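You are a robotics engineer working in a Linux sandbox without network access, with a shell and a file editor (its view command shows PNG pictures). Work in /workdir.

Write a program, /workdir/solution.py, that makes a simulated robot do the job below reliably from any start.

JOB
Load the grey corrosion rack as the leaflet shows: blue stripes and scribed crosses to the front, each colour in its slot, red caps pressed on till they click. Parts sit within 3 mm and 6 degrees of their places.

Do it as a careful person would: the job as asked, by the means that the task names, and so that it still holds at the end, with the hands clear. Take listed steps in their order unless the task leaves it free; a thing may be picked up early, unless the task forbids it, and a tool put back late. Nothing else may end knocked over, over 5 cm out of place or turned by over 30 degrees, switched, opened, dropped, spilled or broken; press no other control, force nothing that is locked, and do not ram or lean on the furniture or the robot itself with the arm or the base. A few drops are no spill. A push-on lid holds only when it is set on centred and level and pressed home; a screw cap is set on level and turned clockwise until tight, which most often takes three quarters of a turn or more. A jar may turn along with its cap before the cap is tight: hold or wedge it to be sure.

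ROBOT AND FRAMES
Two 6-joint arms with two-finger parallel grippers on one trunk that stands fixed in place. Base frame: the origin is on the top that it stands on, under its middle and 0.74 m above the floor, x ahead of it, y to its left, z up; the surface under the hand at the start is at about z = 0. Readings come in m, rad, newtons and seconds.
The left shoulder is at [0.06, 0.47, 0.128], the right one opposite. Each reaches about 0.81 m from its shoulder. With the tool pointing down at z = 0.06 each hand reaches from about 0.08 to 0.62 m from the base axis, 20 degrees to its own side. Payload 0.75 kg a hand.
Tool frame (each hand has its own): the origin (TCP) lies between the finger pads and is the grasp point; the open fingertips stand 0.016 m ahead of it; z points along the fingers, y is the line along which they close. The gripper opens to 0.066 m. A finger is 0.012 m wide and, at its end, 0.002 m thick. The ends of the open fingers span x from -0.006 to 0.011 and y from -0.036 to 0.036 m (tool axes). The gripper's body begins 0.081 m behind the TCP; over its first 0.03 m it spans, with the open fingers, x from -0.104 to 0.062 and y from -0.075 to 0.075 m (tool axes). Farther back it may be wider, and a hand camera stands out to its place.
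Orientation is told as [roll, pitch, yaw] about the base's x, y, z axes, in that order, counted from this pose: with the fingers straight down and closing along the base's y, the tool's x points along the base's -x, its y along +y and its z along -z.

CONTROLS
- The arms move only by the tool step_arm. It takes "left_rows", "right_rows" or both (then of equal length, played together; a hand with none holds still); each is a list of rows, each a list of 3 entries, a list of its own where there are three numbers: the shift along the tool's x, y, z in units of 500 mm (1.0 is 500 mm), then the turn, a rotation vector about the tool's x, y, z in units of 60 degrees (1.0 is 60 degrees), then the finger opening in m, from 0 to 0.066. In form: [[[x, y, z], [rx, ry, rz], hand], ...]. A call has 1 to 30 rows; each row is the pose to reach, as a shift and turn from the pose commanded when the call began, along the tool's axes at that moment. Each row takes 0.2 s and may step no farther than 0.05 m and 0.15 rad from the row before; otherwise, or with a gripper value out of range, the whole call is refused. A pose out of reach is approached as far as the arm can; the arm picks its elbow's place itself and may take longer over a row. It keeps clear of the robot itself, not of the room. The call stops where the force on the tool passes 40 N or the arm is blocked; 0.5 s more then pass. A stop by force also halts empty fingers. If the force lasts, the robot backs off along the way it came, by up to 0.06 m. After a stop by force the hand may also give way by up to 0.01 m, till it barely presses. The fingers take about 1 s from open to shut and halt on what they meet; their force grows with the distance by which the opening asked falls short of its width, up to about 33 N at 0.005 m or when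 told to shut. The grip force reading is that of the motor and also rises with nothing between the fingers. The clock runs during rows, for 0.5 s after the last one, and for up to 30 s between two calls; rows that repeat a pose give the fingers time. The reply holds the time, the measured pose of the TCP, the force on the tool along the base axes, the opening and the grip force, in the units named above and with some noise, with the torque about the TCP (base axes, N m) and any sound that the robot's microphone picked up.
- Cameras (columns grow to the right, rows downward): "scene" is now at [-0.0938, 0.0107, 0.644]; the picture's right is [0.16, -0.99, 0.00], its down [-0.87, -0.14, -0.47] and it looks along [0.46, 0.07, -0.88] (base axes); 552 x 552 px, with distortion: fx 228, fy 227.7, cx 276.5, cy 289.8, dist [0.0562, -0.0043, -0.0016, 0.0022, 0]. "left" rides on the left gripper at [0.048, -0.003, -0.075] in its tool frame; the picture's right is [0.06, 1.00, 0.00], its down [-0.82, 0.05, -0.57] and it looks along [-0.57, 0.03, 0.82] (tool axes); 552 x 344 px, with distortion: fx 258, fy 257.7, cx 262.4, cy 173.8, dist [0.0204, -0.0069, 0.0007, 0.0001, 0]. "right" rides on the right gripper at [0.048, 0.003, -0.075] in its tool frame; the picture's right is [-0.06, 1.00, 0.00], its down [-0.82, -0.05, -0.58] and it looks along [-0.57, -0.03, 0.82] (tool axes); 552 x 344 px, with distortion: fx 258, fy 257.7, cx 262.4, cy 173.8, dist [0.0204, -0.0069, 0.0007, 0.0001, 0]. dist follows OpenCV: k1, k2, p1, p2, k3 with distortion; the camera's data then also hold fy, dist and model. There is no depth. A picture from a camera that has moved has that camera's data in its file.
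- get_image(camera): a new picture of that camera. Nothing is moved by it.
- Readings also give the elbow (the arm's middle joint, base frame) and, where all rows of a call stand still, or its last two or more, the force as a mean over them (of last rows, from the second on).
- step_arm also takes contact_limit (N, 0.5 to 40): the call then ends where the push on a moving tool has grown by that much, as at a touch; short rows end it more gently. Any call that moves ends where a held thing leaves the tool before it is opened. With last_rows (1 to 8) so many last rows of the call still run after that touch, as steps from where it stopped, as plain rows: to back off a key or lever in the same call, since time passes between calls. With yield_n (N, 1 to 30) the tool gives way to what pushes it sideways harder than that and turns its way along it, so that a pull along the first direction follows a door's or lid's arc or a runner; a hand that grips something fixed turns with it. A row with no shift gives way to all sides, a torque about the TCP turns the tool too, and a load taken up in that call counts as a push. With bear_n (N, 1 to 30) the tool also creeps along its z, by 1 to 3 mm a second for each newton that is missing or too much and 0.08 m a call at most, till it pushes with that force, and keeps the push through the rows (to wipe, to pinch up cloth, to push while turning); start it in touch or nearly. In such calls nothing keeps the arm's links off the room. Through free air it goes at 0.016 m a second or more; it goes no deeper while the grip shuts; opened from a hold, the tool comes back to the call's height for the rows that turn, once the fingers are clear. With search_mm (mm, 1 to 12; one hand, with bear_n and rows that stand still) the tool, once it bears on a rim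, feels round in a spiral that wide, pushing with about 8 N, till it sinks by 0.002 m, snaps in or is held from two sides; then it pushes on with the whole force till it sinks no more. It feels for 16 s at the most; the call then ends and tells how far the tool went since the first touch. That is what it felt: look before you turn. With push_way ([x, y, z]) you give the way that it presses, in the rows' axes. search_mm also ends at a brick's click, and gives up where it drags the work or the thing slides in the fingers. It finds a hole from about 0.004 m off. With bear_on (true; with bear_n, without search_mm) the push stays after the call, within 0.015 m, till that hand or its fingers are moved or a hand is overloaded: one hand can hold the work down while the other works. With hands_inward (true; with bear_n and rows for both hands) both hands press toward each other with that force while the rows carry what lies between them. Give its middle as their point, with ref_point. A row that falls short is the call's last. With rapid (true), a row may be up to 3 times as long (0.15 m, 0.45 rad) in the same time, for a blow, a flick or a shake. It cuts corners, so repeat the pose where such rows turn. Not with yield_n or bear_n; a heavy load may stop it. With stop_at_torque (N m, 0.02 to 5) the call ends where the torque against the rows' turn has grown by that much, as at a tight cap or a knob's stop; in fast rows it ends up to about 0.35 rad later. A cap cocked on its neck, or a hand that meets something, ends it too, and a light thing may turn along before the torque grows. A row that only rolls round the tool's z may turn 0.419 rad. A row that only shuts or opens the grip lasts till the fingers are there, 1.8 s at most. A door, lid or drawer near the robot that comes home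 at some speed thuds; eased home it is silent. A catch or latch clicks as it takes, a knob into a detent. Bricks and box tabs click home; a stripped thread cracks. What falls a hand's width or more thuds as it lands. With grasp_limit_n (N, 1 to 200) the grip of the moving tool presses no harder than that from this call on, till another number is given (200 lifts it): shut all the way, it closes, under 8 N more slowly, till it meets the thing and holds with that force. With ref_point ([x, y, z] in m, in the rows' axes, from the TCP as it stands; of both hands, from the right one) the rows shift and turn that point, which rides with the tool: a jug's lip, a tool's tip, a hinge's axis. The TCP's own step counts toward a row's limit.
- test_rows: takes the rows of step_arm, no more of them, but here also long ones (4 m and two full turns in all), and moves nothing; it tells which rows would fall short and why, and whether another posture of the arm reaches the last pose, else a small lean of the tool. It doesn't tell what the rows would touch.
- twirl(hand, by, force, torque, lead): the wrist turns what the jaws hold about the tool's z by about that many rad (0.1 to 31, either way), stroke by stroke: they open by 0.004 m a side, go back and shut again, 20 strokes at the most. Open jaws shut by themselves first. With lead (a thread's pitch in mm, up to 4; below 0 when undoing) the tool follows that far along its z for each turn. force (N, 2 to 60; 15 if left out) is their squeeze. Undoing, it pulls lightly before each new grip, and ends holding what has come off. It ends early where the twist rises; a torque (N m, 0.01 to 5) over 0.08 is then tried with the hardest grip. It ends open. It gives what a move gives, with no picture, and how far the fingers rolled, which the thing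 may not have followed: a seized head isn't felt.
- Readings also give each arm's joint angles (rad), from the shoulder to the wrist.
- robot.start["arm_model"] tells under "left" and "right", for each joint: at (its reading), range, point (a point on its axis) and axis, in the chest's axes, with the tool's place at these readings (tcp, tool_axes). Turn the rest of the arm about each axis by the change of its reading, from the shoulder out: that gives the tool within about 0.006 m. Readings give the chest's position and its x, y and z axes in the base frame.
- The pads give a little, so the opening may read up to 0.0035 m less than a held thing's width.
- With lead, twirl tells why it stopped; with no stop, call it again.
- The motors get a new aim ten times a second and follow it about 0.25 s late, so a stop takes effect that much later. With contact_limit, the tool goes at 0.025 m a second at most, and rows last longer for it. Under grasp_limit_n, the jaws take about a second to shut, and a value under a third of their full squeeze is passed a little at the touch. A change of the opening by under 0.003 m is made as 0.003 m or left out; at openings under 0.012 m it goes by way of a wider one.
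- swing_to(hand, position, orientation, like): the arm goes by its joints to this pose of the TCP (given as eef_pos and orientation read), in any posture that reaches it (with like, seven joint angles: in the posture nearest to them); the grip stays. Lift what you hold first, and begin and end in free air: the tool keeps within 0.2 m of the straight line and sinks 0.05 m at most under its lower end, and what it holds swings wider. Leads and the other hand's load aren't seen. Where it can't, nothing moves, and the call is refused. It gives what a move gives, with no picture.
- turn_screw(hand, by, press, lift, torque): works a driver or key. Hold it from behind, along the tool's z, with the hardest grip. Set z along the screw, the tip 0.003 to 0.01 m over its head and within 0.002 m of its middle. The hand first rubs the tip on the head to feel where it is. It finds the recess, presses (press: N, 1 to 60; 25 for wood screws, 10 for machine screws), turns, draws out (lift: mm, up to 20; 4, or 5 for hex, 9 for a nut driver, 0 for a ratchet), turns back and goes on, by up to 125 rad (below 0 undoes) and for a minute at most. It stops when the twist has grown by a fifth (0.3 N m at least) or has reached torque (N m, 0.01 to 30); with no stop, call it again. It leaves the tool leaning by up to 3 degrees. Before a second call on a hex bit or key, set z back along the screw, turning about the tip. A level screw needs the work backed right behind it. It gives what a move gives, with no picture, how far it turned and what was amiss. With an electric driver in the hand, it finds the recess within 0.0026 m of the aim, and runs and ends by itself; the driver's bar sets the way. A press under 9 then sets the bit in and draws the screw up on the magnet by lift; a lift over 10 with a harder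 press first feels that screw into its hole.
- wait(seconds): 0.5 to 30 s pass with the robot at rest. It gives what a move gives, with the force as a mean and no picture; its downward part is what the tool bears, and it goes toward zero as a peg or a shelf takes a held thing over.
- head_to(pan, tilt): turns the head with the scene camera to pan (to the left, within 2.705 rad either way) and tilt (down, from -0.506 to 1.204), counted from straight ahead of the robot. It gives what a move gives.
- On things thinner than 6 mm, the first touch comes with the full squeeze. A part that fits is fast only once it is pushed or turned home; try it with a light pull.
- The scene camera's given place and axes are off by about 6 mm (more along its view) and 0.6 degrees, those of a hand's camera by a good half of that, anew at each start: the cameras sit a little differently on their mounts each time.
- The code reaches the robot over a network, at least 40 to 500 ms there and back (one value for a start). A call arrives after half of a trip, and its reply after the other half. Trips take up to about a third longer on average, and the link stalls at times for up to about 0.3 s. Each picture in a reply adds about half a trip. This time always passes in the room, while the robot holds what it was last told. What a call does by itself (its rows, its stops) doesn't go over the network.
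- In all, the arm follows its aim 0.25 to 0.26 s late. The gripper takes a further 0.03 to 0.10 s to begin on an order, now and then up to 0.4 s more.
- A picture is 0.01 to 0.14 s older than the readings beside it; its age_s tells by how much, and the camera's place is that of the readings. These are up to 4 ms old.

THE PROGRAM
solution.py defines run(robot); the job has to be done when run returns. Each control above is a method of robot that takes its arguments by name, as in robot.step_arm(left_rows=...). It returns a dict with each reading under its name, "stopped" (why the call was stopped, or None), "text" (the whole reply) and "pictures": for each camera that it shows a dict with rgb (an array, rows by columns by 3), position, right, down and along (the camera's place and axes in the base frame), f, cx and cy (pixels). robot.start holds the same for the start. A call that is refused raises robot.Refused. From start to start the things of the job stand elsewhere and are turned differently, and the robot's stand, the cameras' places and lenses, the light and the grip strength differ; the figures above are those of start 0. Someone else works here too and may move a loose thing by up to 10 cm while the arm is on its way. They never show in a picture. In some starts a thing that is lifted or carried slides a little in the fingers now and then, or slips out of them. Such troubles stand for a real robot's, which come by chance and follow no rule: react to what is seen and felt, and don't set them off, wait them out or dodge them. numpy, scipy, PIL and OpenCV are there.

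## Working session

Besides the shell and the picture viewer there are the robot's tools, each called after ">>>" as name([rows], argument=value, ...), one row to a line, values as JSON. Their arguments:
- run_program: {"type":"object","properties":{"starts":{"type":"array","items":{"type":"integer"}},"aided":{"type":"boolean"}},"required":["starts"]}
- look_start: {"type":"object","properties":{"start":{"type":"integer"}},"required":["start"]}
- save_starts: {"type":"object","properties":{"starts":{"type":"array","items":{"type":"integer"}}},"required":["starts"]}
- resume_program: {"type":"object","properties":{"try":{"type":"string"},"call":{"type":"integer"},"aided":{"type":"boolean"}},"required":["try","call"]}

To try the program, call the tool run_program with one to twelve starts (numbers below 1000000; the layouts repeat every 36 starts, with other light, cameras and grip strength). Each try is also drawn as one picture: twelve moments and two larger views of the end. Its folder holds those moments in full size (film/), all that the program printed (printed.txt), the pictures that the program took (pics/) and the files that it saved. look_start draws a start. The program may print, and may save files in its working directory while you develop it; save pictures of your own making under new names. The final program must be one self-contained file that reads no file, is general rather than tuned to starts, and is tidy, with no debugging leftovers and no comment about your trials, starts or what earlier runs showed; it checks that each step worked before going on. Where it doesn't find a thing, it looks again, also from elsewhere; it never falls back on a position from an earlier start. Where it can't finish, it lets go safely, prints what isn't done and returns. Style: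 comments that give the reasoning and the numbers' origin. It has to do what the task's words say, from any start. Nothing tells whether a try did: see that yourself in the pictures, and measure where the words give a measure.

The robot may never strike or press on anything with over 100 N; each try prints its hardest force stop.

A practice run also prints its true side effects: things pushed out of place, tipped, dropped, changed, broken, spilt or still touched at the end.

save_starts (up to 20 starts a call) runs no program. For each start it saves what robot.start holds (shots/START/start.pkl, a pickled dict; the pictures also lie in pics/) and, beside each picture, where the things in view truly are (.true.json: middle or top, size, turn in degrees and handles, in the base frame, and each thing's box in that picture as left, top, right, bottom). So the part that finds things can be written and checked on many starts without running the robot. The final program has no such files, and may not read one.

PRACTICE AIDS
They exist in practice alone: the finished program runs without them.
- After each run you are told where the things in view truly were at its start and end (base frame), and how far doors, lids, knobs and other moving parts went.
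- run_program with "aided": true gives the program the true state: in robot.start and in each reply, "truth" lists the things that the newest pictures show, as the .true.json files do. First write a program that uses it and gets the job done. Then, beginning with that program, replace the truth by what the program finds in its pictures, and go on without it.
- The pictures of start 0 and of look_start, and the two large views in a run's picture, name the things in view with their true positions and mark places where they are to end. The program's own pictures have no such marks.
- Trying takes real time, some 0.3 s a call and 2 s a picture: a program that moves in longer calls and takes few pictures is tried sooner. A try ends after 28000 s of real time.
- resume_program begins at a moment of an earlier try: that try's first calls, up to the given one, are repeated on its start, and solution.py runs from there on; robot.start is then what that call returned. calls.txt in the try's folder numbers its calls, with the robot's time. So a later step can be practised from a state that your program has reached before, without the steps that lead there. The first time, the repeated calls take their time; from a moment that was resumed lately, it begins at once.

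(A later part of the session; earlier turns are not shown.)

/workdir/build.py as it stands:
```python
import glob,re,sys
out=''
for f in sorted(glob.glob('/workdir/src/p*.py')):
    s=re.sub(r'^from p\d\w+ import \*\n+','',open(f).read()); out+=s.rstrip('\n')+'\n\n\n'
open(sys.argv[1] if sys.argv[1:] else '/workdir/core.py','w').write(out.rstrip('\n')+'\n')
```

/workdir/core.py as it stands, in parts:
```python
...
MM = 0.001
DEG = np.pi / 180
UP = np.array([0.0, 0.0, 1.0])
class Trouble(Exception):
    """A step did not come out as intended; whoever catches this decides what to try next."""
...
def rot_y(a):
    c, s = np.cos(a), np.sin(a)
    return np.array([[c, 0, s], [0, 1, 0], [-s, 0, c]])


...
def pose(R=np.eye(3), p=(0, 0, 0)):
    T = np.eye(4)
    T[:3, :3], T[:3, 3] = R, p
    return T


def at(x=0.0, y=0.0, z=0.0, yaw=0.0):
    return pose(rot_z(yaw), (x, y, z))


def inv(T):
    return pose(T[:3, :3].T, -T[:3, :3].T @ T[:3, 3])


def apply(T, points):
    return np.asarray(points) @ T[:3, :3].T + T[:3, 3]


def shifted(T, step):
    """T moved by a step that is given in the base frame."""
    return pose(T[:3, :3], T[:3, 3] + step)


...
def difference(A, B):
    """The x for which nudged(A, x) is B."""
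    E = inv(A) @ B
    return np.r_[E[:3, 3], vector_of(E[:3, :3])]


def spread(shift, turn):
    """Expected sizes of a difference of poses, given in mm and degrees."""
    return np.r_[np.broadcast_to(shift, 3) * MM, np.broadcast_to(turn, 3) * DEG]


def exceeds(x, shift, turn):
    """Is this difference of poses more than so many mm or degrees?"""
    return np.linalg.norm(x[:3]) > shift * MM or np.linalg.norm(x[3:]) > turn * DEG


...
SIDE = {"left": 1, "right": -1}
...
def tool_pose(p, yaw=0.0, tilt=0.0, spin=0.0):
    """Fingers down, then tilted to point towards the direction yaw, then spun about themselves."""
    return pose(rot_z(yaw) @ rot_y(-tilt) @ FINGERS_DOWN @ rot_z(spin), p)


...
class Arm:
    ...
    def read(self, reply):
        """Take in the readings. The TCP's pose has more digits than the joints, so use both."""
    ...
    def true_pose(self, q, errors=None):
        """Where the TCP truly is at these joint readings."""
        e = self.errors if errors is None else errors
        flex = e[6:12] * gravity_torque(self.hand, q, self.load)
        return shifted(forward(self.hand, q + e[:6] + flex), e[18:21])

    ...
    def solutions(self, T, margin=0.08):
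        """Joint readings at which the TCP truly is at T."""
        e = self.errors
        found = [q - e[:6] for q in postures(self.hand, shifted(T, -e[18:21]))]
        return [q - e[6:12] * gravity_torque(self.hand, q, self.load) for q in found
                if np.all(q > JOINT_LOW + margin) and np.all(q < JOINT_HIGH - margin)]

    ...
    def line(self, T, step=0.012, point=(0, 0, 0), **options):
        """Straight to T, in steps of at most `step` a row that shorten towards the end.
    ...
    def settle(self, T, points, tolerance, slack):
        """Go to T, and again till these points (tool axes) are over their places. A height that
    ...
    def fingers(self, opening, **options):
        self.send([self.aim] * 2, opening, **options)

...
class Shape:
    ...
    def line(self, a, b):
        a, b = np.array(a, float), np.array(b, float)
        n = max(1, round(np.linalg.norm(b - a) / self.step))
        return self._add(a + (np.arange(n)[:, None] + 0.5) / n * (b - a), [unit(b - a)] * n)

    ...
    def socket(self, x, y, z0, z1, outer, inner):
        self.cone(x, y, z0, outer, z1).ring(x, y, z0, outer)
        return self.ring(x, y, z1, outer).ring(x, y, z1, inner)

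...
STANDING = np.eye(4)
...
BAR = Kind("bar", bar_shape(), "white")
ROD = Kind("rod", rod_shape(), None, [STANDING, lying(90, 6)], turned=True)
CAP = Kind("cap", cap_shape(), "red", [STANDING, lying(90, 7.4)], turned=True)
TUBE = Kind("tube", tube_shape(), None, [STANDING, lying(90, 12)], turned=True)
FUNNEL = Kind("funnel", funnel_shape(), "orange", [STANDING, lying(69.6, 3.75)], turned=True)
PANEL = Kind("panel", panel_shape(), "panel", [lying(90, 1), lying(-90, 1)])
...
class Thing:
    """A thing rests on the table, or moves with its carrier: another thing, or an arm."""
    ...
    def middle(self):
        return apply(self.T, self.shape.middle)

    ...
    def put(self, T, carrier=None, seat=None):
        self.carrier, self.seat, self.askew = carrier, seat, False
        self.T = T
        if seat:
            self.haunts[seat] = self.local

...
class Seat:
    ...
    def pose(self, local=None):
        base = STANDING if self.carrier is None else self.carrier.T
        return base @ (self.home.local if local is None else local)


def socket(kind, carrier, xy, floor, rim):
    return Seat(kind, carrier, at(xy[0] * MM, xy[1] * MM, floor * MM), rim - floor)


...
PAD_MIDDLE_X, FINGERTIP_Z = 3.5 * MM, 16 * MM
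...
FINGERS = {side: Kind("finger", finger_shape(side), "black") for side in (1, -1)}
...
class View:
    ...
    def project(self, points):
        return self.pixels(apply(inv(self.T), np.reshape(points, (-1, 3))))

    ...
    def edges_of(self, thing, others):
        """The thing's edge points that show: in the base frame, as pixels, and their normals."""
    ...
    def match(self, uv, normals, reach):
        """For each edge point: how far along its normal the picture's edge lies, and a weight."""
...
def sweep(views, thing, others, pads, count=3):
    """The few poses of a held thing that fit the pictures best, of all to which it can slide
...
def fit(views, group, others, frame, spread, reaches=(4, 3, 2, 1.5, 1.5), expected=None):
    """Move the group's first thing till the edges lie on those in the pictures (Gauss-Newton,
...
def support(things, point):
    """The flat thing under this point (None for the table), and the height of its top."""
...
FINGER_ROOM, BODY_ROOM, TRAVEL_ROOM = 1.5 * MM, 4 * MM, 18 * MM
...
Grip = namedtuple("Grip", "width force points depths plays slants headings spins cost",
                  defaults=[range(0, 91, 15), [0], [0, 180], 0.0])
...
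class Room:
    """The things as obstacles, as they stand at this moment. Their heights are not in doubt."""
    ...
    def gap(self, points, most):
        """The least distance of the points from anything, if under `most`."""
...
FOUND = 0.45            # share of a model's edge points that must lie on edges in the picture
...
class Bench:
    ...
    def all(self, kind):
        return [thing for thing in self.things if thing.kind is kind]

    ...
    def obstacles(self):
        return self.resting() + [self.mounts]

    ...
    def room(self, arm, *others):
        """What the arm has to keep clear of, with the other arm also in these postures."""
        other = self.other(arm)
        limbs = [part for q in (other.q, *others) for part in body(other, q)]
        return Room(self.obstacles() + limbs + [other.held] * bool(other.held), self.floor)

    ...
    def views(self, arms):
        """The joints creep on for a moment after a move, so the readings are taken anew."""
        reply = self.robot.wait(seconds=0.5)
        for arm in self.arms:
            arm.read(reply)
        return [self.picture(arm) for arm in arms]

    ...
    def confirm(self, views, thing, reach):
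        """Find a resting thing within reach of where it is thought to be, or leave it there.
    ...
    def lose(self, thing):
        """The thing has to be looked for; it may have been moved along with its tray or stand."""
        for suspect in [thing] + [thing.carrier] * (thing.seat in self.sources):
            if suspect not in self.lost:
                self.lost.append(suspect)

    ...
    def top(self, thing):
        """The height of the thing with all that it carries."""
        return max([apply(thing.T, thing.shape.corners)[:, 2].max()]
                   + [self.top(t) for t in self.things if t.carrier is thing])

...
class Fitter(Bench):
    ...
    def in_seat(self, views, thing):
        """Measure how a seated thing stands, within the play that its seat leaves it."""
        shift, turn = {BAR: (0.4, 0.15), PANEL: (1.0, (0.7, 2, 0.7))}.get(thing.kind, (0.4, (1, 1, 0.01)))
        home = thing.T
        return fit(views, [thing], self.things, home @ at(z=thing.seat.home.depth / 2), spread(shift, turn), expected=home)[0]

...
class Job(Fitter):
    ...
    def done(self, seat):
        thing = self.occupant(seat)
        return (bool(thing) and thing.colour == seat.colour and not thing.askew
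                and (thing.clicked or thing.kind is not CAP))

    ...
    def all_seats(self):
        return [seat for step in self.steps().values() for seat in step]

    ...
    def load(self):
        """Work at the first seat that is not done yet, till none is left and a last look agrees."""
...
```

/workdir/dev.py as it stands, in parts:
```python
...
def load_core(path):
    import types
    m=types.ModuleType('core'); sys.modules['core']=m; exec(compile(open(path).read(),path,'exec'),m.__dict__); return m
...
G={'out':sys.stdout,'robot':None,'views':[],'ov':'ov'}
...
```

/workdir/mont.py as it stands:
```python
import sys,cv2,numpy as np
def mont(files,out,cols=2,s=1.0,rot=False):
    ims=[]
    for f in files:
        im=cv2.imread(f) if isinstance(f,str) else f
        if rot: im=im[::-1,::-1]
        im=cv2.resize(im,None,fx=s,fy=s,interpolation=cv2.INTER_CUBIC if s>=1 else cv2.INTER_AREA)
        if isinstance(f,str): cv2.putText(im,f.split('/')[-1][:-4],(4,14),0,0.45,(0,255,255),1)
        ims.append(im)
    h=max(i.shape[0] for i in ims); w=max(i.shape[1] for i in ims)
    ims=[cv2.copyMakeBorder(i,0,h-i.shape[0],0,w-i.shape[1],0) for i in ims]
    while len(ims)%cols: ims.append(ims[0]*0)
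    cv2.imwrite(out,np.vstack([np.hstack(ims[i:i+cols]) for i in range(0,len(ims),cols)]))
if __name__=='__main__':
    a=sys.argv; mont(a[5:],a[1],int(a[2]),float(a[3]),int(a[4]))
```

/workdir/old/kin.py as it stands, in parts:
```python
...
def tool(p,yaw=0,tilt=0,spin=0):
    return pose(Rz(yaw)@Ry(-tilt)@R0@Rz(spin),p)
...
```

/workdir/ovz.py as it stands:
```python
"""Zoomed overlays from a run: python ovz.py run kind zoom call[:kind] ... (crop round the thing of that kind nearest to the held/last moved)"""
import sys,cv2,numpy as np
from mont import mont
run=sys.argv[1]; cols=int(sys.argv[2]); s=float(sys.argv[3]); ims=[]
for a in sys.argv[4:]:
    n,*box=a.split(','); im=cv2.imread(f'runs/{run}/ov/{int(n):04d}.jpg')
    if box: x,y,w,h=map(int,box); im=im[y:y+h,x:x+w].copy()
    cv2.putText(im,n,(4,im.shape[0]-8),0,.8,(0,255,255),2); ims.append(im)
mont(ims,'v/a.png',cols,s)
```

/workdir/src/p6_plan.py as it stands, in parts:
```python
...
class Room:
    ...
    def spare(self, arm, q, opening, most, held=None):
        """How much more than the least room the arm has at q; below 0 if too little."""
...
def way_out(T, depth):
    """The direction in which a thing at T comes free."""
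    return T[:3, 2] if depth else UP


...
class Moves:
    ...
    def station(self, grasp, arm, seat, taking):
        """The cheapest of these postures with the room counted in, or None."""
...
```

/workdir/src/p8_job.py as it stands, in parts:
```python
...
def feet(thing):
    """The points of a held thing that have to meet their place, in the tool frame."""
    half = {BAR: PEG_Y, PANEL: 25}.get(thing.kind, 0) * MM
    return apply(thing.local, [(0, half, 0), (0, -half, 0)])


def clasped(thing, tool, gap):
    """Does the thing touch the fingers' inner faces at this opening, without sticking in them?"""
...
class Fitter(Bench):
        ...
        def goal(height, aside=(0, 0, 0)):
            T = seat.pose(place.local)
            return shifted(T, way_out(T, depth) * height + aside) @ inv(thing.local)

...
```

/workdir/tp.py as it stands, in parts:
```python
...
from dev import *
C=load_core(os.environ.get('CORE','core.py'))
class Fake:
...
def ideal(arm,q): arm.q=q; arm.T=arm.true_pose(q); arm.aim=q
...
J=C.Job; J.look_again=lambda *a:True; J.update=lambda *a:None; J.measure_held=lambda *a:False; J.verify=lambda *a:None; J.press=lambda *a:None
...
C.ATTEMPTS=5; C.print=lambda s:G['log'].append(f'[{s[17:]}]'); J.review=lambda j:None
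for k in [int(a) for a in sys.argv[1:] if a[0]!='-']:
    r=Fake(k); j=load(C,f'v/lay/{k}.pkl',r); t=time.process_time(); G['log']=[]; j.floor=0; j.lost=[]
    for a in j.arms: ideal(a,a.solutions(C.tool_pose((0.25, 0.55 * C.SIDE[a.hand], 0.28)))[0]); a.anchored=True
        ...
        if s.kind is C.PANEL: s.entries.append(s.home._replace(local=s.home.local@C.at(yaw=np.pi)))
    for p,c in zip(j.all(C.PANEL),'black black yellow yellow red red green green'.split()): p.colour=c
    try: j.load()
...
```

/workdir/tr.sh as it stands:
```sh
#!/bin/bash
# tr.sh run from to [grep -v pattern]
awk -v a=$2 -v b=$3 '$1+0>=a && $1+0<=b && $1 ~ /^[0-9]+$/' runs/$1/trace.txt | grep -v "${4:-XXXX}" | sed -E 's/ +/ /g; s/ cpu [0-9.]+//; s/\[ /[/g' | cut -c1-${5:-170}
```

View /workdir/v/a.png

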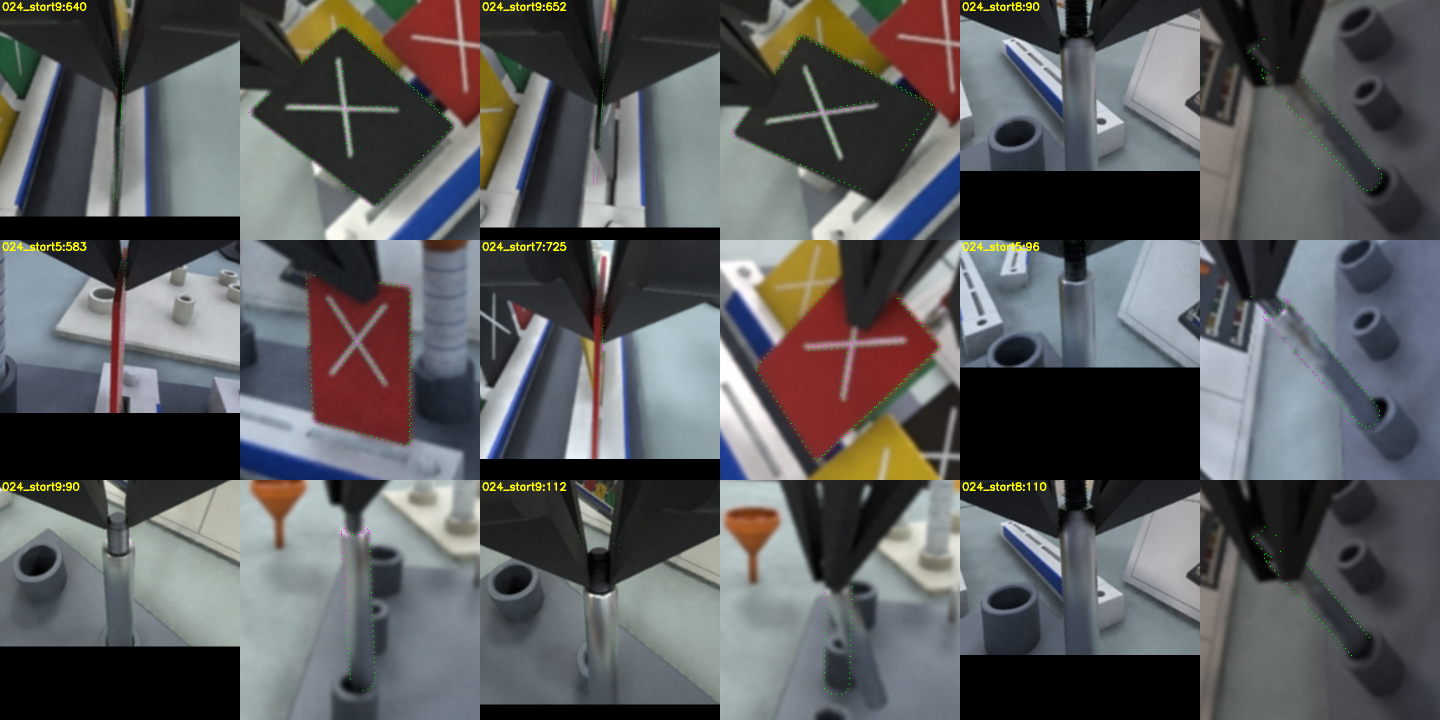

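```bash
cd /workdir && (python hs.py 024_start12 024_start13 024_start11 024_start35 -a +rod +tube > v/hs1.txt 2>&1; cut -c1-150 v/hs1.txt | sed 's/024_start//')
```

```text
12:91 rod gap 11.5 False stay 0.76 moved 0.39 by [10  9 -2] 7deg; chosen [ 0.4  1.4 -0.8] 0.8 cpu 0.6 was False
12:99 rod gap 11.5 False stay 0.78 moved 0.51 by [-6 -6  1] 5deg; chosen [-1.4 -1.6  0.1] 1.4 cpu 0.6 was False
12:118 rod gap 11.5 False stay 0.82 moved 0.60 by [  1   2 -10] 3deg; chosen [-0.7  0.1  0.7] 0.6 cpu 0.7 was False
12:125 rod gap 11.5 False stay 0.77 moved 0.62 by [ -2  -2 -17] 2deg; chosen [-0.9 -1.1  1.6] 0.3 cpu 0.6 was False
12:223 tube gap 23.1 False stay 0.78 moved 0.58 by [  1   2 -20] 1deg; chosen [0.8 1.6 0.2] 1.1 cpu 0.7 was False
12:229 tube gap 23.1 False stay 0.79 moved 0.56 by [  0  -1 -20] 1deg; chosen [-0.1 -0.5  0. ] 0.4 cpu 0.6 was False
12:250 tube gap 22.7 False stay 0.67 moved 0.57 by [  1  -1 -24] 1deg; chosen [ 0.6 -0.6  0. ] 0.7 cpu 0.7 was False
12:258 tube gap 22.7 False stay 0.69 moved 0.56 by [ 0  0 -7] 1deg; chosen [-0.3 -0.   2.2] 0.2 cpu 0.7 was False
13:92 rod gap 11.2 False stay 0.78 moved 0.58 by [  0   1 -20] 1deg; chosen [-0.2  0.2 -0.9] 0.3 cpu 0.7 was False
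13:99 rod gap 11.2 False stay 0.73 moved 0.52 by [-7 -6  0] 7deg; chosen [-1.2 -0.6  0.9] 0.9 cpu 0.6 was False
13:120 rod gap 11.6 False stay 0.71 moved 0.56 by [ -2  -2 -14] 2deg; chosen [-1.4 -0.6  0.6] 0.7 cpu 0.6 was False
13:127 rod gap 11.6 False stay 0.64 moved 0.51 by [-5 -5 -5] 8deg; chosen [-1.8 -1.7 -0.9] 2.5 cpu 0.5 was False
13:226 tube gap 23.2 False stay 0.75 moved 0.52 by [  0  -1 -25] 1deg; chosen [ 0.1 -0.4  0.8] 0.7 cpu 0.7 was False
13:234 tube gap 23.2 False stay 0.74 moved 0.57 by [ -1  -1 -17] 1deg; chosen [-0.9 -1.2 -0.2] 1.5 cpu 0.6 was False
13:254 tube gap 22.8 False stay 0.71 moved 0.60 by [ -1   0 -26] 1deg; chosen [-1.1 -0.   0.2] 0.8 cpu 0.8 was False
13:261 tube gap 22.8 False stay 0.70 moved 0.57 by [  0   0 -16] 0deg; chosen [-0.4 -0.1  0.3] 0.2 cpu 0.6 was False
11:93 rod gap 11.6 False stay 0.69 moved 0.44 by [  2   2 -20] 3deg; chosen [ 0.1  0.8 -0.5] 0.2 cpu 0.6 was False
11:100 rod gap 11.6 False stay 0.75 moved 0.63 by [2 3 4] 6deg; chosen [-0.5 -0.1  0.6] 0.5 cpu 0.6 was False
11:121 rod gap 11.6 False stay 0.80 moved 0.56 by [  1   1 -11] 1deg; chosen [0.2 0.3 0.3] 0.3 cpu 0.6 was False
11:128 rod gap 11.6 False stay 0.60 moved 0.54 by [ -2  -2 -24] 1deg; chosen [-0.8 -0.6 -0.1] 0.8 cpu 0.6 was False
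11:249 tube gap 23.1 False stay 0.78 moved 0.61 by [  0   1 -19] 1deg; chosen [-0.2  0.8  1.8] 1.5 cpu 0.7 was False
11:257 tube gap 23.1 False stay 0.79 moved 0.53 by [  1   1 -21] 1deg; chosen [0.6 1.1 0.1] 1.0 cpu 0.6 was False
11:281 tube gap 22.8 False stay 0.72 moved 0.62 by [-1  0 -8] 1deg; chosen [-0.8 -0.3  1.2] 1.3 cpu 0.7 was False
11:289 tube gap 22.8 False stay 0.66 moved 0.62 by [ -1   0 -23] 1deg; chosen [-0.9 -0.3  0.4] 0.5 cpu 0.6 was False
35:89 rod gap 11.5 False stay 0.58 moved 0.32 by [ 18  18 -23] 15deg; chosen [-0.4  0.7 -1.3] 1.0 cpu 0.6 was False
35:96 rod gap 11.5 False stay 0.61 moved 0.28 by [20 19  1] 19deg; chosen [-1.7 -1.3 -0.1] 1.6 cpu 0.6 was False
35:115 rod gap 11.3 False stay 0.63 moved 0.52 by [ -2  -1 -15] 1deg; chosen [-0.8 -0.1  1.2] 0.8 cpu 0.7 was False
35:122 rod gap 11.3 False stay 0.65 moved 0.57 by [  0   1 -11] 2deg; chosen [-2.  -1.3 -0.3] 1.6 cpu 0.6 was False
35:225 tube gap 22.8 False stay 0.72 moved 0.56 by [  0  -1 -33] 0deg; chosen [ 0.1 -0.6  0.8] 0.7 cpu 0.7 was False
35:233 tube gap 22.8 False stay 0.81 moved 0.56 by [ -1   0 -10] 1deg; chosen [-0.7  0.2  0.1] 0.5 cpu 0.6 was False
35:255 tube gap 23.1 False stay 0.64 moved 0.45 by [ -3  -1 -32] 1deg; chosen [-1.2 -0.1  1.1] 0.6 cpu 0.7 was False
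35:261 tube gap 23.1 False stay 0.63 moved 0.52 by [ -2  -2 -33] 0deg; chosen [ 0.5  0.2 -0.4] 0.3 cpu 0.7 was False
```

```bash
cd /workdir && grep -n "HOVER" src/*.py | cut -c1-170; python pa.py <<'E'
@@ 6

def slide(kind):
...
Grasp = namedtuple(
====
# How far a part can slide down between the pads and still be held: from the fingertips to its top.
SLIDE = {ROD: 0.044, TUBE: 0.034, CAP: 0.022, FUNNEL: 0.022, BAR: 0.022, PANEL: 0.026}

@@ 6
HOVER = 0.022           # a part is measured this far above the mouth of its seat
====
@@ 6
        return self.spare(arm, q, arm.gap, TRAVEL_ROOM, arm.held) > TRAVEL_ROOM - 1e-6
====
        """Is there room to travel, also for a held thing that has slid down unnoticed?"""
        if arm.held:
            slid = apply(arm.true_pose(q) @ arm.held.local, arm.held.kind.skin) - UP * SLIDE[arm.held.kind]
            if self.gap(slid, 2 * MM) < 1 * MM:
                return False
        return self.spare(arm, q, arm.gap, TRAVEL_ROOM, arm.held) > TRAVEL_ROOM - 1e-6
@@ 6
def tightness(arm, grasp, base, station, room):
====
def tightness(arm, grasp, seat, station, room):
@@ 6
    T = base @ station.place.local
====
    T = seat.pose(station.place.local)
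@@ 6
(station.place.depth + HOVER)
====
(station.place.depth + SLIDE[seat.kind])
@@ 6
tightness(arm, grasp, seat.pose(STANDING), station, self.room)
====
tightness(arm, grasp, seat, station, self.room)
@@ 8
        out = way_out(thing.T, station.place.depth) * (station.place.depth + HOVER)
====
        out = way_out(thing.T, station.place.depth) * (station.place.depth + SLIDE[thing.kind])
@@ 8
        width, height = thing.shape.corners[:, 1].max(), HOVER + thing.shape.middle[2]
        sights = apply(mouth, list(product((-0.01, 0.01), (-width, width), (0.008, HOVER, height))))
====
        width, above = thing.shape.corners[:, 1].max(), SLIDE[thing.kind]
        heights = 0.008, above, above + thing.shape.middle[2]
        sights = apply(mouth, list(product((-0.01, 0.01), (-width, width), heights)))
@@ 8
(place.depth + HOVER))
====
(place.depth + above))
@@ 8
top() + UP * HOVER - R @ tip
====
top() + UP * 0.022 - R @ tip
@@ 8
shifted(arm.T, UP * HOVER)
====
shifted(arm.T, UP * 0.022)
@@ 8
        thing, frame, guesses = arm.held, correction @ arm.T, []
...
        arm.tied = inv(arm.T) @ frame
====
        thing, frame = arm.held, correction @ arm.T
        expected, pads = frame @ inv(arm.tied) @ thing.local, frame @ at(PAD_MIDDLE_X, 0, 8 * MM)
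        # The hand's own camera sees much of the thing in front of the fingers.
        views[0].free = np.ones_like(views[0].free)
        views[0].limbs += [Thing(FINGERS[side], frame @ at(y=side * (arm.gap / 2 + 1.5 * MM))) for side in FINGERS]

        def weigh(T):
            thing.T, far = T, exceeds(difference(expected, T), 6, 8)
            share = fit(views, [thing], self.things, frame, spread((3, 0.6, 3), (0.7, 4, 0.7)),
                        expected=T if far else expected)[0]
            moved = exceeds(difference(expected, thing.T), 4, 5)
            share = (2 * share + ends_found(views, thing, self.things)) / 3
            return share - 0.06 * moved - 0.3 * (not clasped(thing, frame, arm.gap)), moved, thing.T

        down, results = frame[2, 1] * frame[:3, 1] - UP, [(FOUND - 0.1, False, expected), weigh(expected)]
        steps = [*np.outer(np.arange(0, SLIDE[thing.kind], 15 * MM), down), *way]
        for swings in ([0], [-25, 25], [-50, 50, -75, 75]):
            for swing, step in product(swings, steps):
                thing.T = pads @ pose(rot_y(swing * DEG)) @ inv(pads) @ shifted(expected, step)
                results += map(weigh, sweep(views, thing, self.things, pads))
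            score, moved, thing.T = max(results, key=lambda result: result[0])
            if score > FOUND:
                break
        self.results = results
@@ 5
def borne_out(
====
def ends_found(views, thing, others):
    """Share of the thing's edges across its axis that lie on edges in the pictures. A long thing
    has few of them, but only they tell how far it has slid along itself."""
    found = []
    for view in views:
        points, uv, normals = view.edges_of(thing, others)
        axis = view.project(points + thing.T[:3, 2] * MM) - uv
        across = np.abs((axis * normals).sum(1)) > 0.6 * np.linalg.norm(axis, axis=1)
        if across.any():
            miss, weight = view.match(uv[across], normals[across], 1.5)
            found += list((weight > 0.25) & (np.abs(miss) < 1))
    return sum(found) / (len(found) + 5)


def borne_out(
E
python hs.py 024_start9:640 024_start9:652 024_start8:90 024_start5:583 024_start7:725 024_start5:96 024_start9:90 024_start9:112 024_start8:110 -q | sed 's/024_start//'; python hs.py 024_start12 024_start13 024_start11 024_start35 -a +rod +tube | awk '{print $1,$2,$5,$7,$9}' | sed 's/024_start//' | paste - - - -
```

```text
src/p6_plan.py:12:HOVER = 0.022           # a part is measured this far above the mouth of its seat
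src/p6_plan.py:236:    out = way_out(T, station.place.depth) * (station.place.depth + HOVER)
src/p8_job.py:56:        out = way_out(thing.T, station.place.depth) * (station.place.depth + HOVER)
src/p8_job.py:211:        width, height = thing.shape.corners[:, 1].max(), HOVER + thing.shape.middle[2]
src/p8_job.py:212:        sights = apply(mouth, list(product((-0.01, 0.01), (-width, width), (0.008, HOVER, height))))
src/p8_job.py:222:        hover = shifted(T, way_out(T, place.depth) * (place.depth + HOVER)) @ inv(thing.local)
src/p8_job.py:280:                        for q in arm.solutions(pose(R, top() + UP * HOVER - R @ tip))]
src/p8_job.py:305:        arm.line(shifted(arm.T, UP * HOVER), rest=False)
9:640 panel gap 1.1 True stay 0.28 moved 0.76 by [ -2  -6 -19] 1deg; chosen [ -1.8  -5.7 -19.4] 1.5 cpu 1.0
9:652 panel gap 1.1 True stay 0.31 moved 0.64 by [  0 -13 -12] 11deg; chosen [  0.2 -12.6 -11.8] 11.3 cpu 1.0
8:90 rod gap 11.3 True stay 0.44 moved 0.52 by [  0   1 -20] 1deg; chosen [  0.2   1.1 -20.1] 0.8 cpu 0.8
5:583 panel gap 0.9 True stay 0.34 moved 0.73 by [ -1  -1 -15] 1deg; chosen [ -1.3  -0.8 -15.3] 0.5 cpu 0.8
7:725 panel gap 1.0 True stay 0.42 moved 0.71 by [ 0 -8 -1] 0deg; chosen [-0.  -7.9 -0.9] 0.2 cpu 0.9
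5:96 rod gap 6.7 True stay 0.12 moved 0.46 by [  0   2 -34] 2deg; chosen [  0.1   1.7 -33.5] 1.7 cpu 0.7
9:90 rod gap 6.7 True stay 0.10 moved 0.61 by [ -9  -8 -39] 8deg; chosen [ -9.   -7.6 -38.5] 7.8 cpu 0.7
9:112 rod gap 6.7 True stay 0.09 moved 0.43 by [-22 -23 -25] 28deg; chosen [-22.4 -22.7 -24.9] 27.6 cpu 3.8
8:110 rod gap 11.6 True stay 0.50 moved 0.54 by [ -1  -2 -13] 2deg; chosen [ -0.8  -1.9 -12.6] 1.8 cpu 0.8
12:91 rod False 0.68 0.39	12:99 rod False 0.69 0.50	12:118 rod False 0.73 0.54	12:125 rod False 0.66 0.49
12:223 tube False 0.78 0.54	12:229 tube False 0.78 0.50	12:250 tube False 0.58 0.53	12:258 tube False 0.61 0.49
13:92 rod False 0.63 0.48	13:99 rod False 0.57 0.45	13:120 rod False 0.66 0.47	13:127 rod False 0.52 0.45
13:226 tube False 0.71 0.45	13:234 tube False 0.66 0.47	13:254 tube False 0.61 0.54	13:261 tube False 0.62 0.51
11:93 rod False 0.64 0.39	11:100 rod False 0.63 0.61	11:121 rod False 0.73 0.52	11:128 rod False 0.52 0.46
11:249 tube False 0.72 0.53	11:257 tube False 0.76 0.46	11:281 tube False 0.59 0.54	11:289 tube False 0.56 0.55
35:89 rod False 0.51 0.29	35:96 rod False 0.50 0.30	35:115 rod False 0.57 0.51	35:122 rod False 0.51 0.44
35:225 tube False 0.67 0.52	35:233 tube False 0.78 0.51	35:255 tube False 0.59 0.43	35:261 tube False 0.54 0.49
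```

```bash
cd /workdir && python pa.py <<'E'
@@ 5
def ends_found(
...
def borne_out(
====
@@ 8
            share = (2 * share + ends_found(views, thing, self.things)) / 3
            return share - 0.06 * moved - 
====
            return share - caution * moved - 
@@ 8
    def measure_held(self, arm, seat, way=()):
====
    def measure_held(self, arm, seat, way=(), caution=0.07):
@@ 8
but that has to show clearly. Returns whether it has."""
====
but that has to fit better by `caution`.
        Returns whether it has."""
@@ 8
        for aside in np.c_[asides, np.zeros(len(asides))] * 1.3 * MM:
            self.measure_held(arm, seat)
====
        for attempt, aside in enumerate(np.c_[asides, np.zeros(len(asides))] * 1.3 * MM):
            self.measure_held(arm, seat, caution=0.02 if attempt % 2 else 0.07)
@@ 8
            arm.settle(above, feet(thing), tolerance, 2.5 * MM)
            for T in dips:
                arm.line(T, 3 * MM, middle)
            arm.line(goal(probe, aside), 3 * MM, middle)
====
            if arm.settle(above, feet(thing), tolerance, 2.5 * MM):
                for T in dips + [goal(probe, aside)]:
                    arm.line(T, 3 * MM, middle)
@@ 2
        is within the slack is kept, so that the coarse shoulder need not move once more."""
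====
        is within the slack is kept, so that the coarse shoulder need not move once more.
        Returns False if the hand has come down on something; in free air it ends 5 mm high at most."""
@@ 2
            level = abs(miss[:, 2].mean()) < slack
====
            if miss[:, 2].mean() > 8 * MM:
                return False
            level = abs(miss[:, 2].mean()) < slack
@@ 2
            rise = miss[:, 2].mean() * level
====
            rise = miss[:, 2].mean() * level
        return True
@@ 8
        arm.settle(tool(), [(0, 0, 0.008)], 1.0 * MM, 1.8 * MM)
====
        if not arm.settle(tool(), [(0, 0, 0.008)], 1.0 * MM, 1.8 * MM):
            arm.line(arm.T @ back)
            self.lose(thing)
            raise Trouble(f"the fingers met something on their way to the {thing}")
E
python ovz.py 024_start7 2 0.6 504 511 514 517
```

```text
(no output)
```

View /workdir/v/a.png

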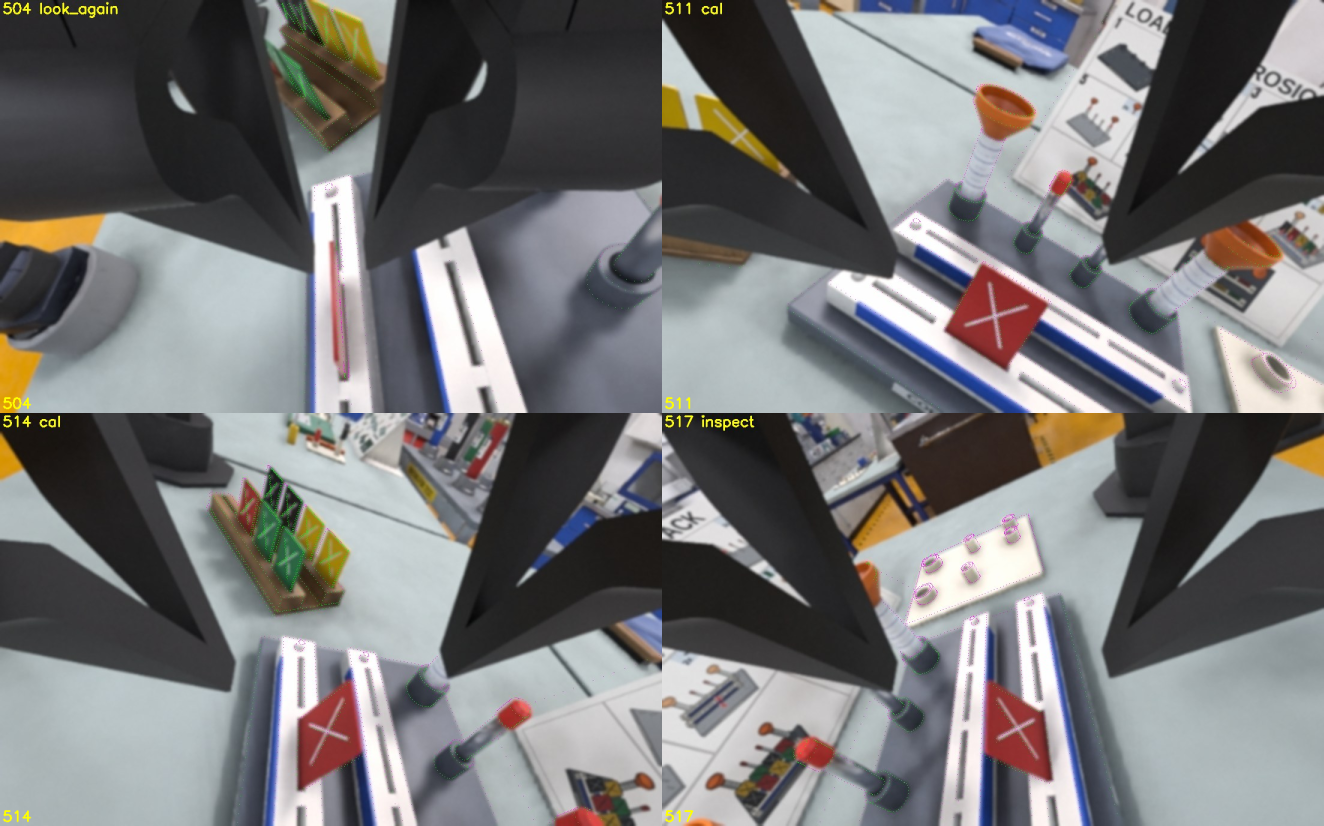

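```bash
cd /workdir && ./tr.sh 024_start7 490 518 'choose\|RECOVER' 150 | head -40; grep -c "settle(tool" core.py; grep -n "ends_found" core.py
```

```text
 490 836 fit rack 2v 0.82 [-0. -0. 0.1 -0.1 0. -0.1]
 490 836 fit rack 1v 0.60 [0.2 0.6 0.3 0. -0.1 0. ]
 490 836 fit rack 1v 0.89 [0.1 0.1 -0.3 0. -0. -0. ]
 490 836 fit red panel 2v 0.90 [0.3 -0.1 -0.8 0.6 -0. 0.4]
 490 836 fit red panel 2v 0.90 [0.3 -0.1 -0.8 0.6 -0. 0.4]
 490 836 fit red panel 2v 0.89 [1.5 -0.1 3.3 0.6 -0. 0.4]
 490 836 fit red panel 2v 0.89 [9.4 -0.2 23.3 0.6 -2.2 0.4]
 490 836 fit red panel 2v 0.80 [0.6 -0.2 26.1 0.5 17.4 0.4]
 490 836 measure_held -> False
 492 840 fingers 28 -> 28.0
 493 843 line [0.2 1.1 0.6] 6mrad gap 28.0 ~
 496 844 fit rack 2v 0.80 [0.3 0.5 0.1 0.1 -0. 0.2]
 496 844 fit rack 1v 0.66 [-0. 0.4 -0.2 -0. 0. -0. ]
 496 844 fit rack 1v 0.89 [0.2 0.2 -0.4 0. -0. 0. ]
 496 844 fit red panel 2v 0.73 [0.4 0.3 -0.6 -0.3 -1.2 -1.1]
 496 844 fit red panel 2v 0.83 [0.9 0.2 0.7 -0.2 -1.7 -0.7]
 496 844 sits red panel 0.75 askew True
 499 848 fit rack 1v 0.89 [-0.3 -0.9 0.2 -0. 0. -0.1]
 499 848 fit rack 1v 0.90 [0.2 0.2 -0.2 0. -0. -0. ]
 499 848 fit red panel 1v 0.95 [0.1 0.3 -0.1 -0.2 -1.9 0. ]
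 499 848 fit red panel 1v 0.95 [0.5 0.2 -0.1 -0.3 1.5 0.1]
 499 848 sits red panel 0.95 askew False
 499 848 verify red panel -> None
 499 848 MOVE right red panel [285. -77. 30.] -> [350. -197. 30.] cost 2.9 (g1.0 pick 0.0 put 1.9) slant 0 cam high open 16 depth 7 q [0.9 0.6 1.2 0.3
 501 862 fingers 16 -> 15.7
 504 868 fit rack 1v 0.72 [-0.3 0.5 0.1 -0. -0. -0.5]
 504 868 fit red panel 1v 0.38 [0.9 0.1 -0. -0. -0.3 0.6]
 504 868 look_again red panel -> False
 504 868 PRINT Trying again, as the red panel is not where it was.
 507 875 fit rack 1v 0.92 [-1.3 -0.3 0.1 0. -0.1 -0.2]
 507 875 fit tray 1v 0.77 [2.7 2.1 -0. -0. -0. -0.1]
 507 875 fit stand 1v 0.86 [-1.7 -3.3 -0.2 0. -0. -0.4]
 507 875 fit red panel 1v 0.79 [2.5 -0.9 0. -0. 0. -3.4]
 509 882 fingers 66 -> 65.5
 511 884 fit bar 1v 0.76 [0. 0.9 0. -0. -0. 0.2]
 514 888 fit bar 1v 0.85 [0.1 -0.1 0. 0. -0. 0.3]
 517 896 fit bar 1v 0.93 [0.1 0.4 0. 0. -0. -0.2]
 517 896 inspect red panel -> False
 517 896 recognise red panel 0.98 [371.1 -90.4 24. ] [-1. 0.2 -0. ]
1
```

```bash
cd /workdir && ./tr.sh 024_start7 710 717 'choose\|RECOVER' 150; ./tr.sh 024_start35 700 708 'choose\|RECOVER' 150; ./tr.sh 024_start7 243 249 'choose\|RECOVER' 150;  ./tr.sh 024_start11 173 181 'choose\|RECOVER' 150; ./tr.sh 024_start11 266 272 'choose\|RECOVER' 150; python ovz.py 024_start7 2 0.6 713 245
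```

```text
 710 1234 fingers 28 -> 28.0
 713 1239 fit stand 1v 0.74 [-3. 5.4 0.1 0. -0. -0.2]
 713 1239 fit red panel 1v 0.66 [-0.4 0.7 -0.4 -0.3 0.4 0.6]
 713 1239 look_again red panel -> True
 713 1239 PRINT Trying again, as the red panel lies otherwise than it seemed.
 713 1239 MOVE left red panel [209. 259. 15.] -> [284. -77. 29.] cost 1.5 (g0.6 pick 0.2 put 0.8) slant 30 cam low open 28 depth 9 q [-0.8 -0.5 2.7 -0
 714 1241 fingers 28 -> 28.0
 717 1244 fit stand 1v 0.77 [1.3 -2.6 -0. 0. 0.1 -0.2]
 717 1244 fit red panel 1v 0.77 [-0.1 -0.2 0.3 0.1 0.5 -0.3]
 717 1244 look_again red panel -> True
 700 1245 fingers 66 -> 65.9
 701 1246 fingers 28 -> 28.0
 704 1250 fit stand 1v 0.57 [-3. 0.6 0. -0. 0. 1.4]
 704 1250 fit yellow panel 1v 0.57 [-0.3 -0.1 0.2 0.1 0.3 0. ]
 704 1250 look_again yellow panel -> True
 704 1250 PRINT Trying again, as the yellow panel lies otherwise than it seemed.
 704 1250 MOVE left yellow panel [337. 161. 21.] -> [276. -132. 29.] cost 2.0 (g0.6 pick 0.0 put 1.5) slant 30 cam low open 28 depth 9 q [-0.8 0.2 1.9
 705 1252 fingers 28 -> 28.0
 708 1255 fit stand 1v 0.60 [-0.7 -0.7 -0. -0. -0. 0.8]
 708 1255 fit yellow panel 1v 0.67 [-0.2 0.1 -0. -0.1 0.6 -0.6]
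 708 1255 look_again yellow panel -> True
 245 417 fit tube 1v 0.62 [0.8 -0.3 -0.1 0. -0. -0.1]
 245 417 fit tube 1v 0.80 [-0.7 -0. -0. -0. -0. 0.1]
 245 417 fit tube 1v 0.78 [0.1 -0. -0.2 -0. -0. 0. ]
 245 417 look_again tube -> True
 245 417 PRINT Trying again, as the tube lies otherwise than it seemed.
 245 417 MOVE right tube [468. -381. 10.] -> [429. -220. 22.] cost 0.0 (g0.0 pick 0.0 put 0.0) slant 0 cam high open 42 depth 28 q [0.2 0.3 1.6 0. 1.2
 247 425 fingers 42 -> 42.0
 174 307 fingers 32 -> 32.0
 177 312 recognise cap 1.53 [259.7 -302.2 7.4] [-0.9 0.4 0. ]
 177 312 fit cap 1v 0.85 [-0. -0. 0. 0. 0. -0.]
 177 312 recognise cap 1.53 [259.7 -302.2 7.4] [-0.9 0.4 0. ]
 177 312 fit cap 1v 0.85 [-0. -0. 0. 0. 0. 0.]
 177 312 fit cap 1v 0.85 [-0. -0. 0.1 0. 0. 0. ]
 177 312 look_again cap -> True
 177 312 PRINT Trying again, as the cap lies otherwise than it seemed.
 178 315 fingers 0 -> 0.0
 180 319 line [-0.5 -1. -1.4] 9mrad gap 0.0 ~
 181 321 line [-1. -1. -1.8] 5mrad gap 0.0 
 268 457 fit tube 1v 0.64 [0.1 -0.6 0. 0. 0. -0.1]
 268 457 fit tube 1v 0.63 [-0.1 -0. 0. 0. 0.1 -0. ]
 268 457 look_again tube -> True
 268 457 PRINT Trying again, as the tube lies otherwise than it seemed.
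 268 457 MOVE right tube [417. -359. 11.] -> [431. -217. 22.] cost 0.0 (g0.0 pick 0.0 put 0.0) slant 0 cam high open 42 depth 28 q [0.3 0.2 1.8 -0. 1.
 270 464 fingers 42 -> 42.2
```

View /workdir/v/a.png

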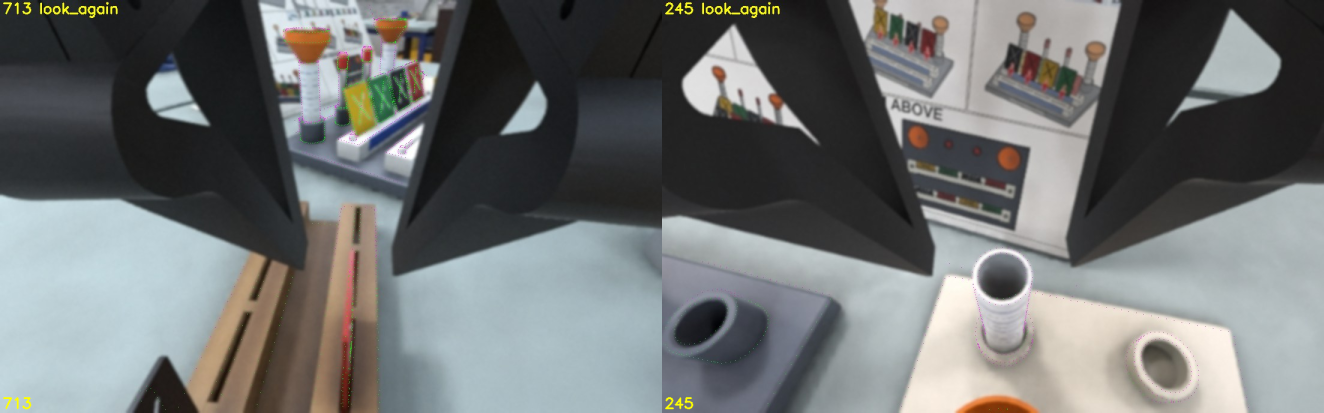

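```bash
cd /workdir && python pa.py <<'E'
@@ 7
        subject = thing.carrier if thing.kind is PANEL and thing.seat else thing
====
        subject = self.stand if thing.kind is PANEL and thing.seat and thing.carrier is self.stand else thing
@@ 8
            self.confirm([view], self.stand if thing.carrier is self.stand else self.rack, 6 * MM)
            return self.in_seat([view], thing) > FOUND
====
            # The panel is seen edge on from here, so what holds it tells more.
            held = self.confirm([view], self.stand if thing.carrier is self.stand else self.rack, 6 * MM)
            return self.in_seat([view], thing) > FOUND - 0.2 * bool(held)
@@ 6
    ROD: [Grip(12, 25, [(0, 64), (0, 52)], [4, 12], [9, 4])],
====
    ROD: [Grip(12, 25, [(0, 64), (0, 52)], [4, 12], [9, 4]),
          Grip(12, 25, [(0, 75), (0, 34), (0, 14)], [12], [9, 3], [90, 75], cost=4)],      # by an end
@@ 6
    TUBE: [Grip(24, 20, [(0, 80), (0, 60)], [4, 8], [9, 4])],
====
    TUBE: [Grip(24, 20, [(0, 80), (0, 60)], [4, 8], [9, 4]),
           Grip(24, 20, [(0, 92), (0, 40), (0, 15)], [10], [9, 3], [90, 75], cost=4)],     # by an end
E
cat > td.py <<'E'
"""td.py kind n seed: offline planning after dropping a part at random near where it was lifted (ideal arm)."""
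from dev import *
C=load_core(os.environ.get('CORE','core.py'))
exec(open('tp.py').read().split("for k in [int")[0].split("C=load_core(os.environ.get('CORE','core.py'))")[1])
name=sys.argv[1]; kind=getattr(C,name.upper()); import signal
class Stop(BaseException): pass
def setup(k):
    r=Fake(k); j=load(C,f'v/lay/{k}.pkl',r); G['log']=[]; j.floor=0; j.lost=[]
    for a in j.arms: ideal(a,a.solutions(C.tool_pose((0.25, 0.55 * C.SIDE[a.hand], 0.28)))[0]); a.anchored=True; a.trim=np.zeros((2,6))
    for t_ in j.things: t_.askew=False; t_.doubt=.001 if t_.kind is not C.LEAFLET else .008
    j.sources+=[C.socket(C.FUNNEL,j.tray,xy,C.TRAY_TOP,35) for xy in C.TRAY_FUNNELS]
    for s in j.sources:
        if s.kind is C.PANEL: s.entries.append(s.home._replace(local=s.home.local@C.at(yaw=np.pi)))
    for p,c in zip(j.all(C.PANEL),'black black yellow yellow red red green green'.split()): p.colour=c
    return j
for seed in range(int(sys.argv[3]),int(sys.argv[3])+int(sys.argv[2])):
    rng=np.random.default_rng(seed); k=seed%36; j=setup(k); n=rng.integers(len(j.all(kind))); t0=time.process_time()
    # fill the seats before the n-th of this kind by magic
    while True:
        seats=j.all_seats(); seat=next(s for s in seats if not j.done(s))
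        t=next(t for t in rng.permutation(j.all(seat.kind)) if t.colour==seat.colour and t.seat not in seats)
        if seat.kind is kind:
            if n==0: break
            n-=1
        t.put(seat.pose(),seat.carrier,seat); t.clicked=True
    origin=t.middle; t.put(C.NOWHERE); room=C.Room([o for o in j.obstacles() if o is not t],-1)
    for o in j.things: o.doubt=0
    for _ in range(3000):
        p=origin+(seat.pose()[:3,3]-origin)*rng.choice([0,0,rng.random()])+rng.normal(0,.05,3); carrier,level=C.support(j.things,p)
        rest=kind.rests[rng.integers(kind is not C.PANEL and kind is not C.BAR,len(kind.rests))]
        T=C.at(p[0],p[1],level,rng.uniform(0,6.28))@C.at(*-C.apply(rest,kind.shape.middle)[:2])@rest
        if room.gap(C.apply(T,kind.skin)+C.UP*.001,.01)>0: break
    for o in j.things: o.doubt=.001 if o.kind is not C.LEAFLET else .008
    t.put(T,carrier); t.doubt=.0015; where=(t.middle*1e3).round(),carrier and carrier.kind.name,round(room.gap(C.apply(T,kind.skin)+C.UP*.02*bool(carrier),.1)*1e3)
    adv=J.advance
    def advance(j,s,*a):
        if s.kind is not kind: raise Stop
        if t.seat in j.all_seats() and j.done(t.seat): raise Stop
        adv(j,s,*a)
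    J.advance=advance; C.ATTEMPTS=6
    try: j.load()
    except Stop: pass
    except Exception as e: G['log'].append(repr(e)); V and traceback.print_exc()
    J.advance=adv; L=G['log']; ok=t.seat in j.all_seats() and j.done(t.seat)
    print('ok  ' if ok else 'FAIL',seed,*where,*[x for i,x in enumerate(L) if x[0]!='[' or x not in L[:i]],f'cpu {time.process_time()-t0:.0f}',flush=True)
E
(timeout 500 python td.py rod 14 0 > v/td_rod.txt 2>&1 &  timeout 500 python td.py tube 14 20 > v/td_tube.txt 2>&1; wait); cut -c1-170 v/td_rod.txt v/td_tube.txt
```

```text
FAIL 0 [  93. -324.    6.] None 12 SHOVE[ 38. -22.   0.] SHOVE[-38.  22.   0.] SHOVE[ 38. -22.   0.] SHOVE[-38.  22.   0.] SHOVE[ 38. -22.   0.] SHOVE[-38.  22.   0.] cpu
FAIL 1 [ 163. -304.    6.] None 2 rR1 TypeError("<lambda>() got an unexpected keyword argument 'caution'") cpu 1
FAIL 2 [  82. -275.    6.] None 40 rR7 TypeError("<lambda>() got an unexpected keyword argument 'caution'") cpu 2
FAIL 3 [ 305. -481.   16.] tray 10 rR5^ TypeError("<lambda>() got an unexpected keyword argument 'caution'") cpu 1
FAIL 4 [ 322. -586.    6.] None 10 rR7 TypeError("<lambda>() got an unexpected keyword argument 'caution'") cpu 2
FAIL 5 [ 299. -211.   16.] tray 19 [no hand can bring a rod to its seat.] cpu 8
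FAIL 6 [ 292. -312.   16.] tray 9 rR1 TypeError("<lambda>() got an unexpected keyword argument 'caution'") cpu 1
FAIL 7 [ 359. -246.   29.] rack 2 rR7 TypeError("<lambda>() got an unexpected keyword argument 'caution'") cpu 2
FAIL 8 [ 193. -274.    6.] None 6 rR7 TypeError("<lambda>() got an unexpected keyword argument 'caution'") cpu 1
FAIL 9 [ 294. -503.   16.] tray 2 rR0 TypeError("<lambda>() got an unexpected keyword argument 'caution'") cpu 1
FAIL 10 [ 301. -292.   16.] tray 5 rR7 TypeError("<lambda>() got an unexpected keyword argument 'caution'") cpu 2
FAIL 11 [ 296. -576.    6.] None 60 rR0 TypeError("<lambda>() got an unexpected keyword argument 'caution'") cpu 1
FAIL 12 [ 328. -441.   16.] tray 11 [no hand can bring a rod to its seat.] cpu 5
FAIL 13 [ 396. -137.   29.] rack 7 rR8* TypeError("<lambda>() got an unexpected keyword argument 'caution'") cpu 34
FAIL 20 [ 464. -365.   22.] tray 10 tR7* TypeError("<lambda>() got an unexpected keyword argument 'caution'") cpu 9
FAIL 21 [ 559. -328.   12.] None -8 tR1 TypeError("<lambda>() got an unexpected keyword argument 'caution'") cpu 1
FAIL 22 [ 360. -320.   22.] tray 19 tR5 TypeError("<lambda>() got an unexpected keyword argument 'caution'") cpu 0
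FAIL 23 [ 339. -411.   22.] tray 4 tR1 TypeError("<lambda>() got an unexpected keyword argument 'caution'") cpu 0
FAIL 24 [354. -82.  35.] rack 3 tR1 TypeError("<lambda>() got an unexpected keyword argument 'caution'") cpu 1
FAIL 25 [ 477. -384.   22.] tray 12 tR6 TypeError("<lambda>() got an unexpected keyword argument 'caution'") cpu 1
FAIL 26 [ 427. -254.   35.] rack 5 tR5 TypeError("<lambda>() got an unexpected keyword argument 'caution'") cpu 2
FAIL 27 [ 566. -277.   12.] None 11 tR1 TypeError("<lambda>() got an unexpected keyword argument 'caution'") cpu 1
FAIL 28 [ 448. -302.   22.] tray 8 tR9 TypeError("<lambda>() got an unexpected keyword argument 'caution'") cpu 2
FAIL 29 [ 602. -326.   12.] None 2 [no hand can bring a tube to its seat.] cpu 1
FAIL 30 [ 485. -301.   12.] None 25 tL2 TypeError("<lambda>() got an unexpected keyword argument 'caution'") cpu 1
FAIL 31 [ 459. -475.   22.] tray 16 tR5 TypeError("<lambda>() got an unexpected keyword argument 'caution'") cpu 1
FAIL 32 [410. -96.  35.] rack 7 tR2 TypeError("<lambda>() got an unexpected keyword argument 'caution'") cpu 1
FAIL 33 [ 455. -201.   22.] tray 13 tR8* TypeError("<lambda>() got an unexpected keyword argument 'caution'") cpu 17
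```

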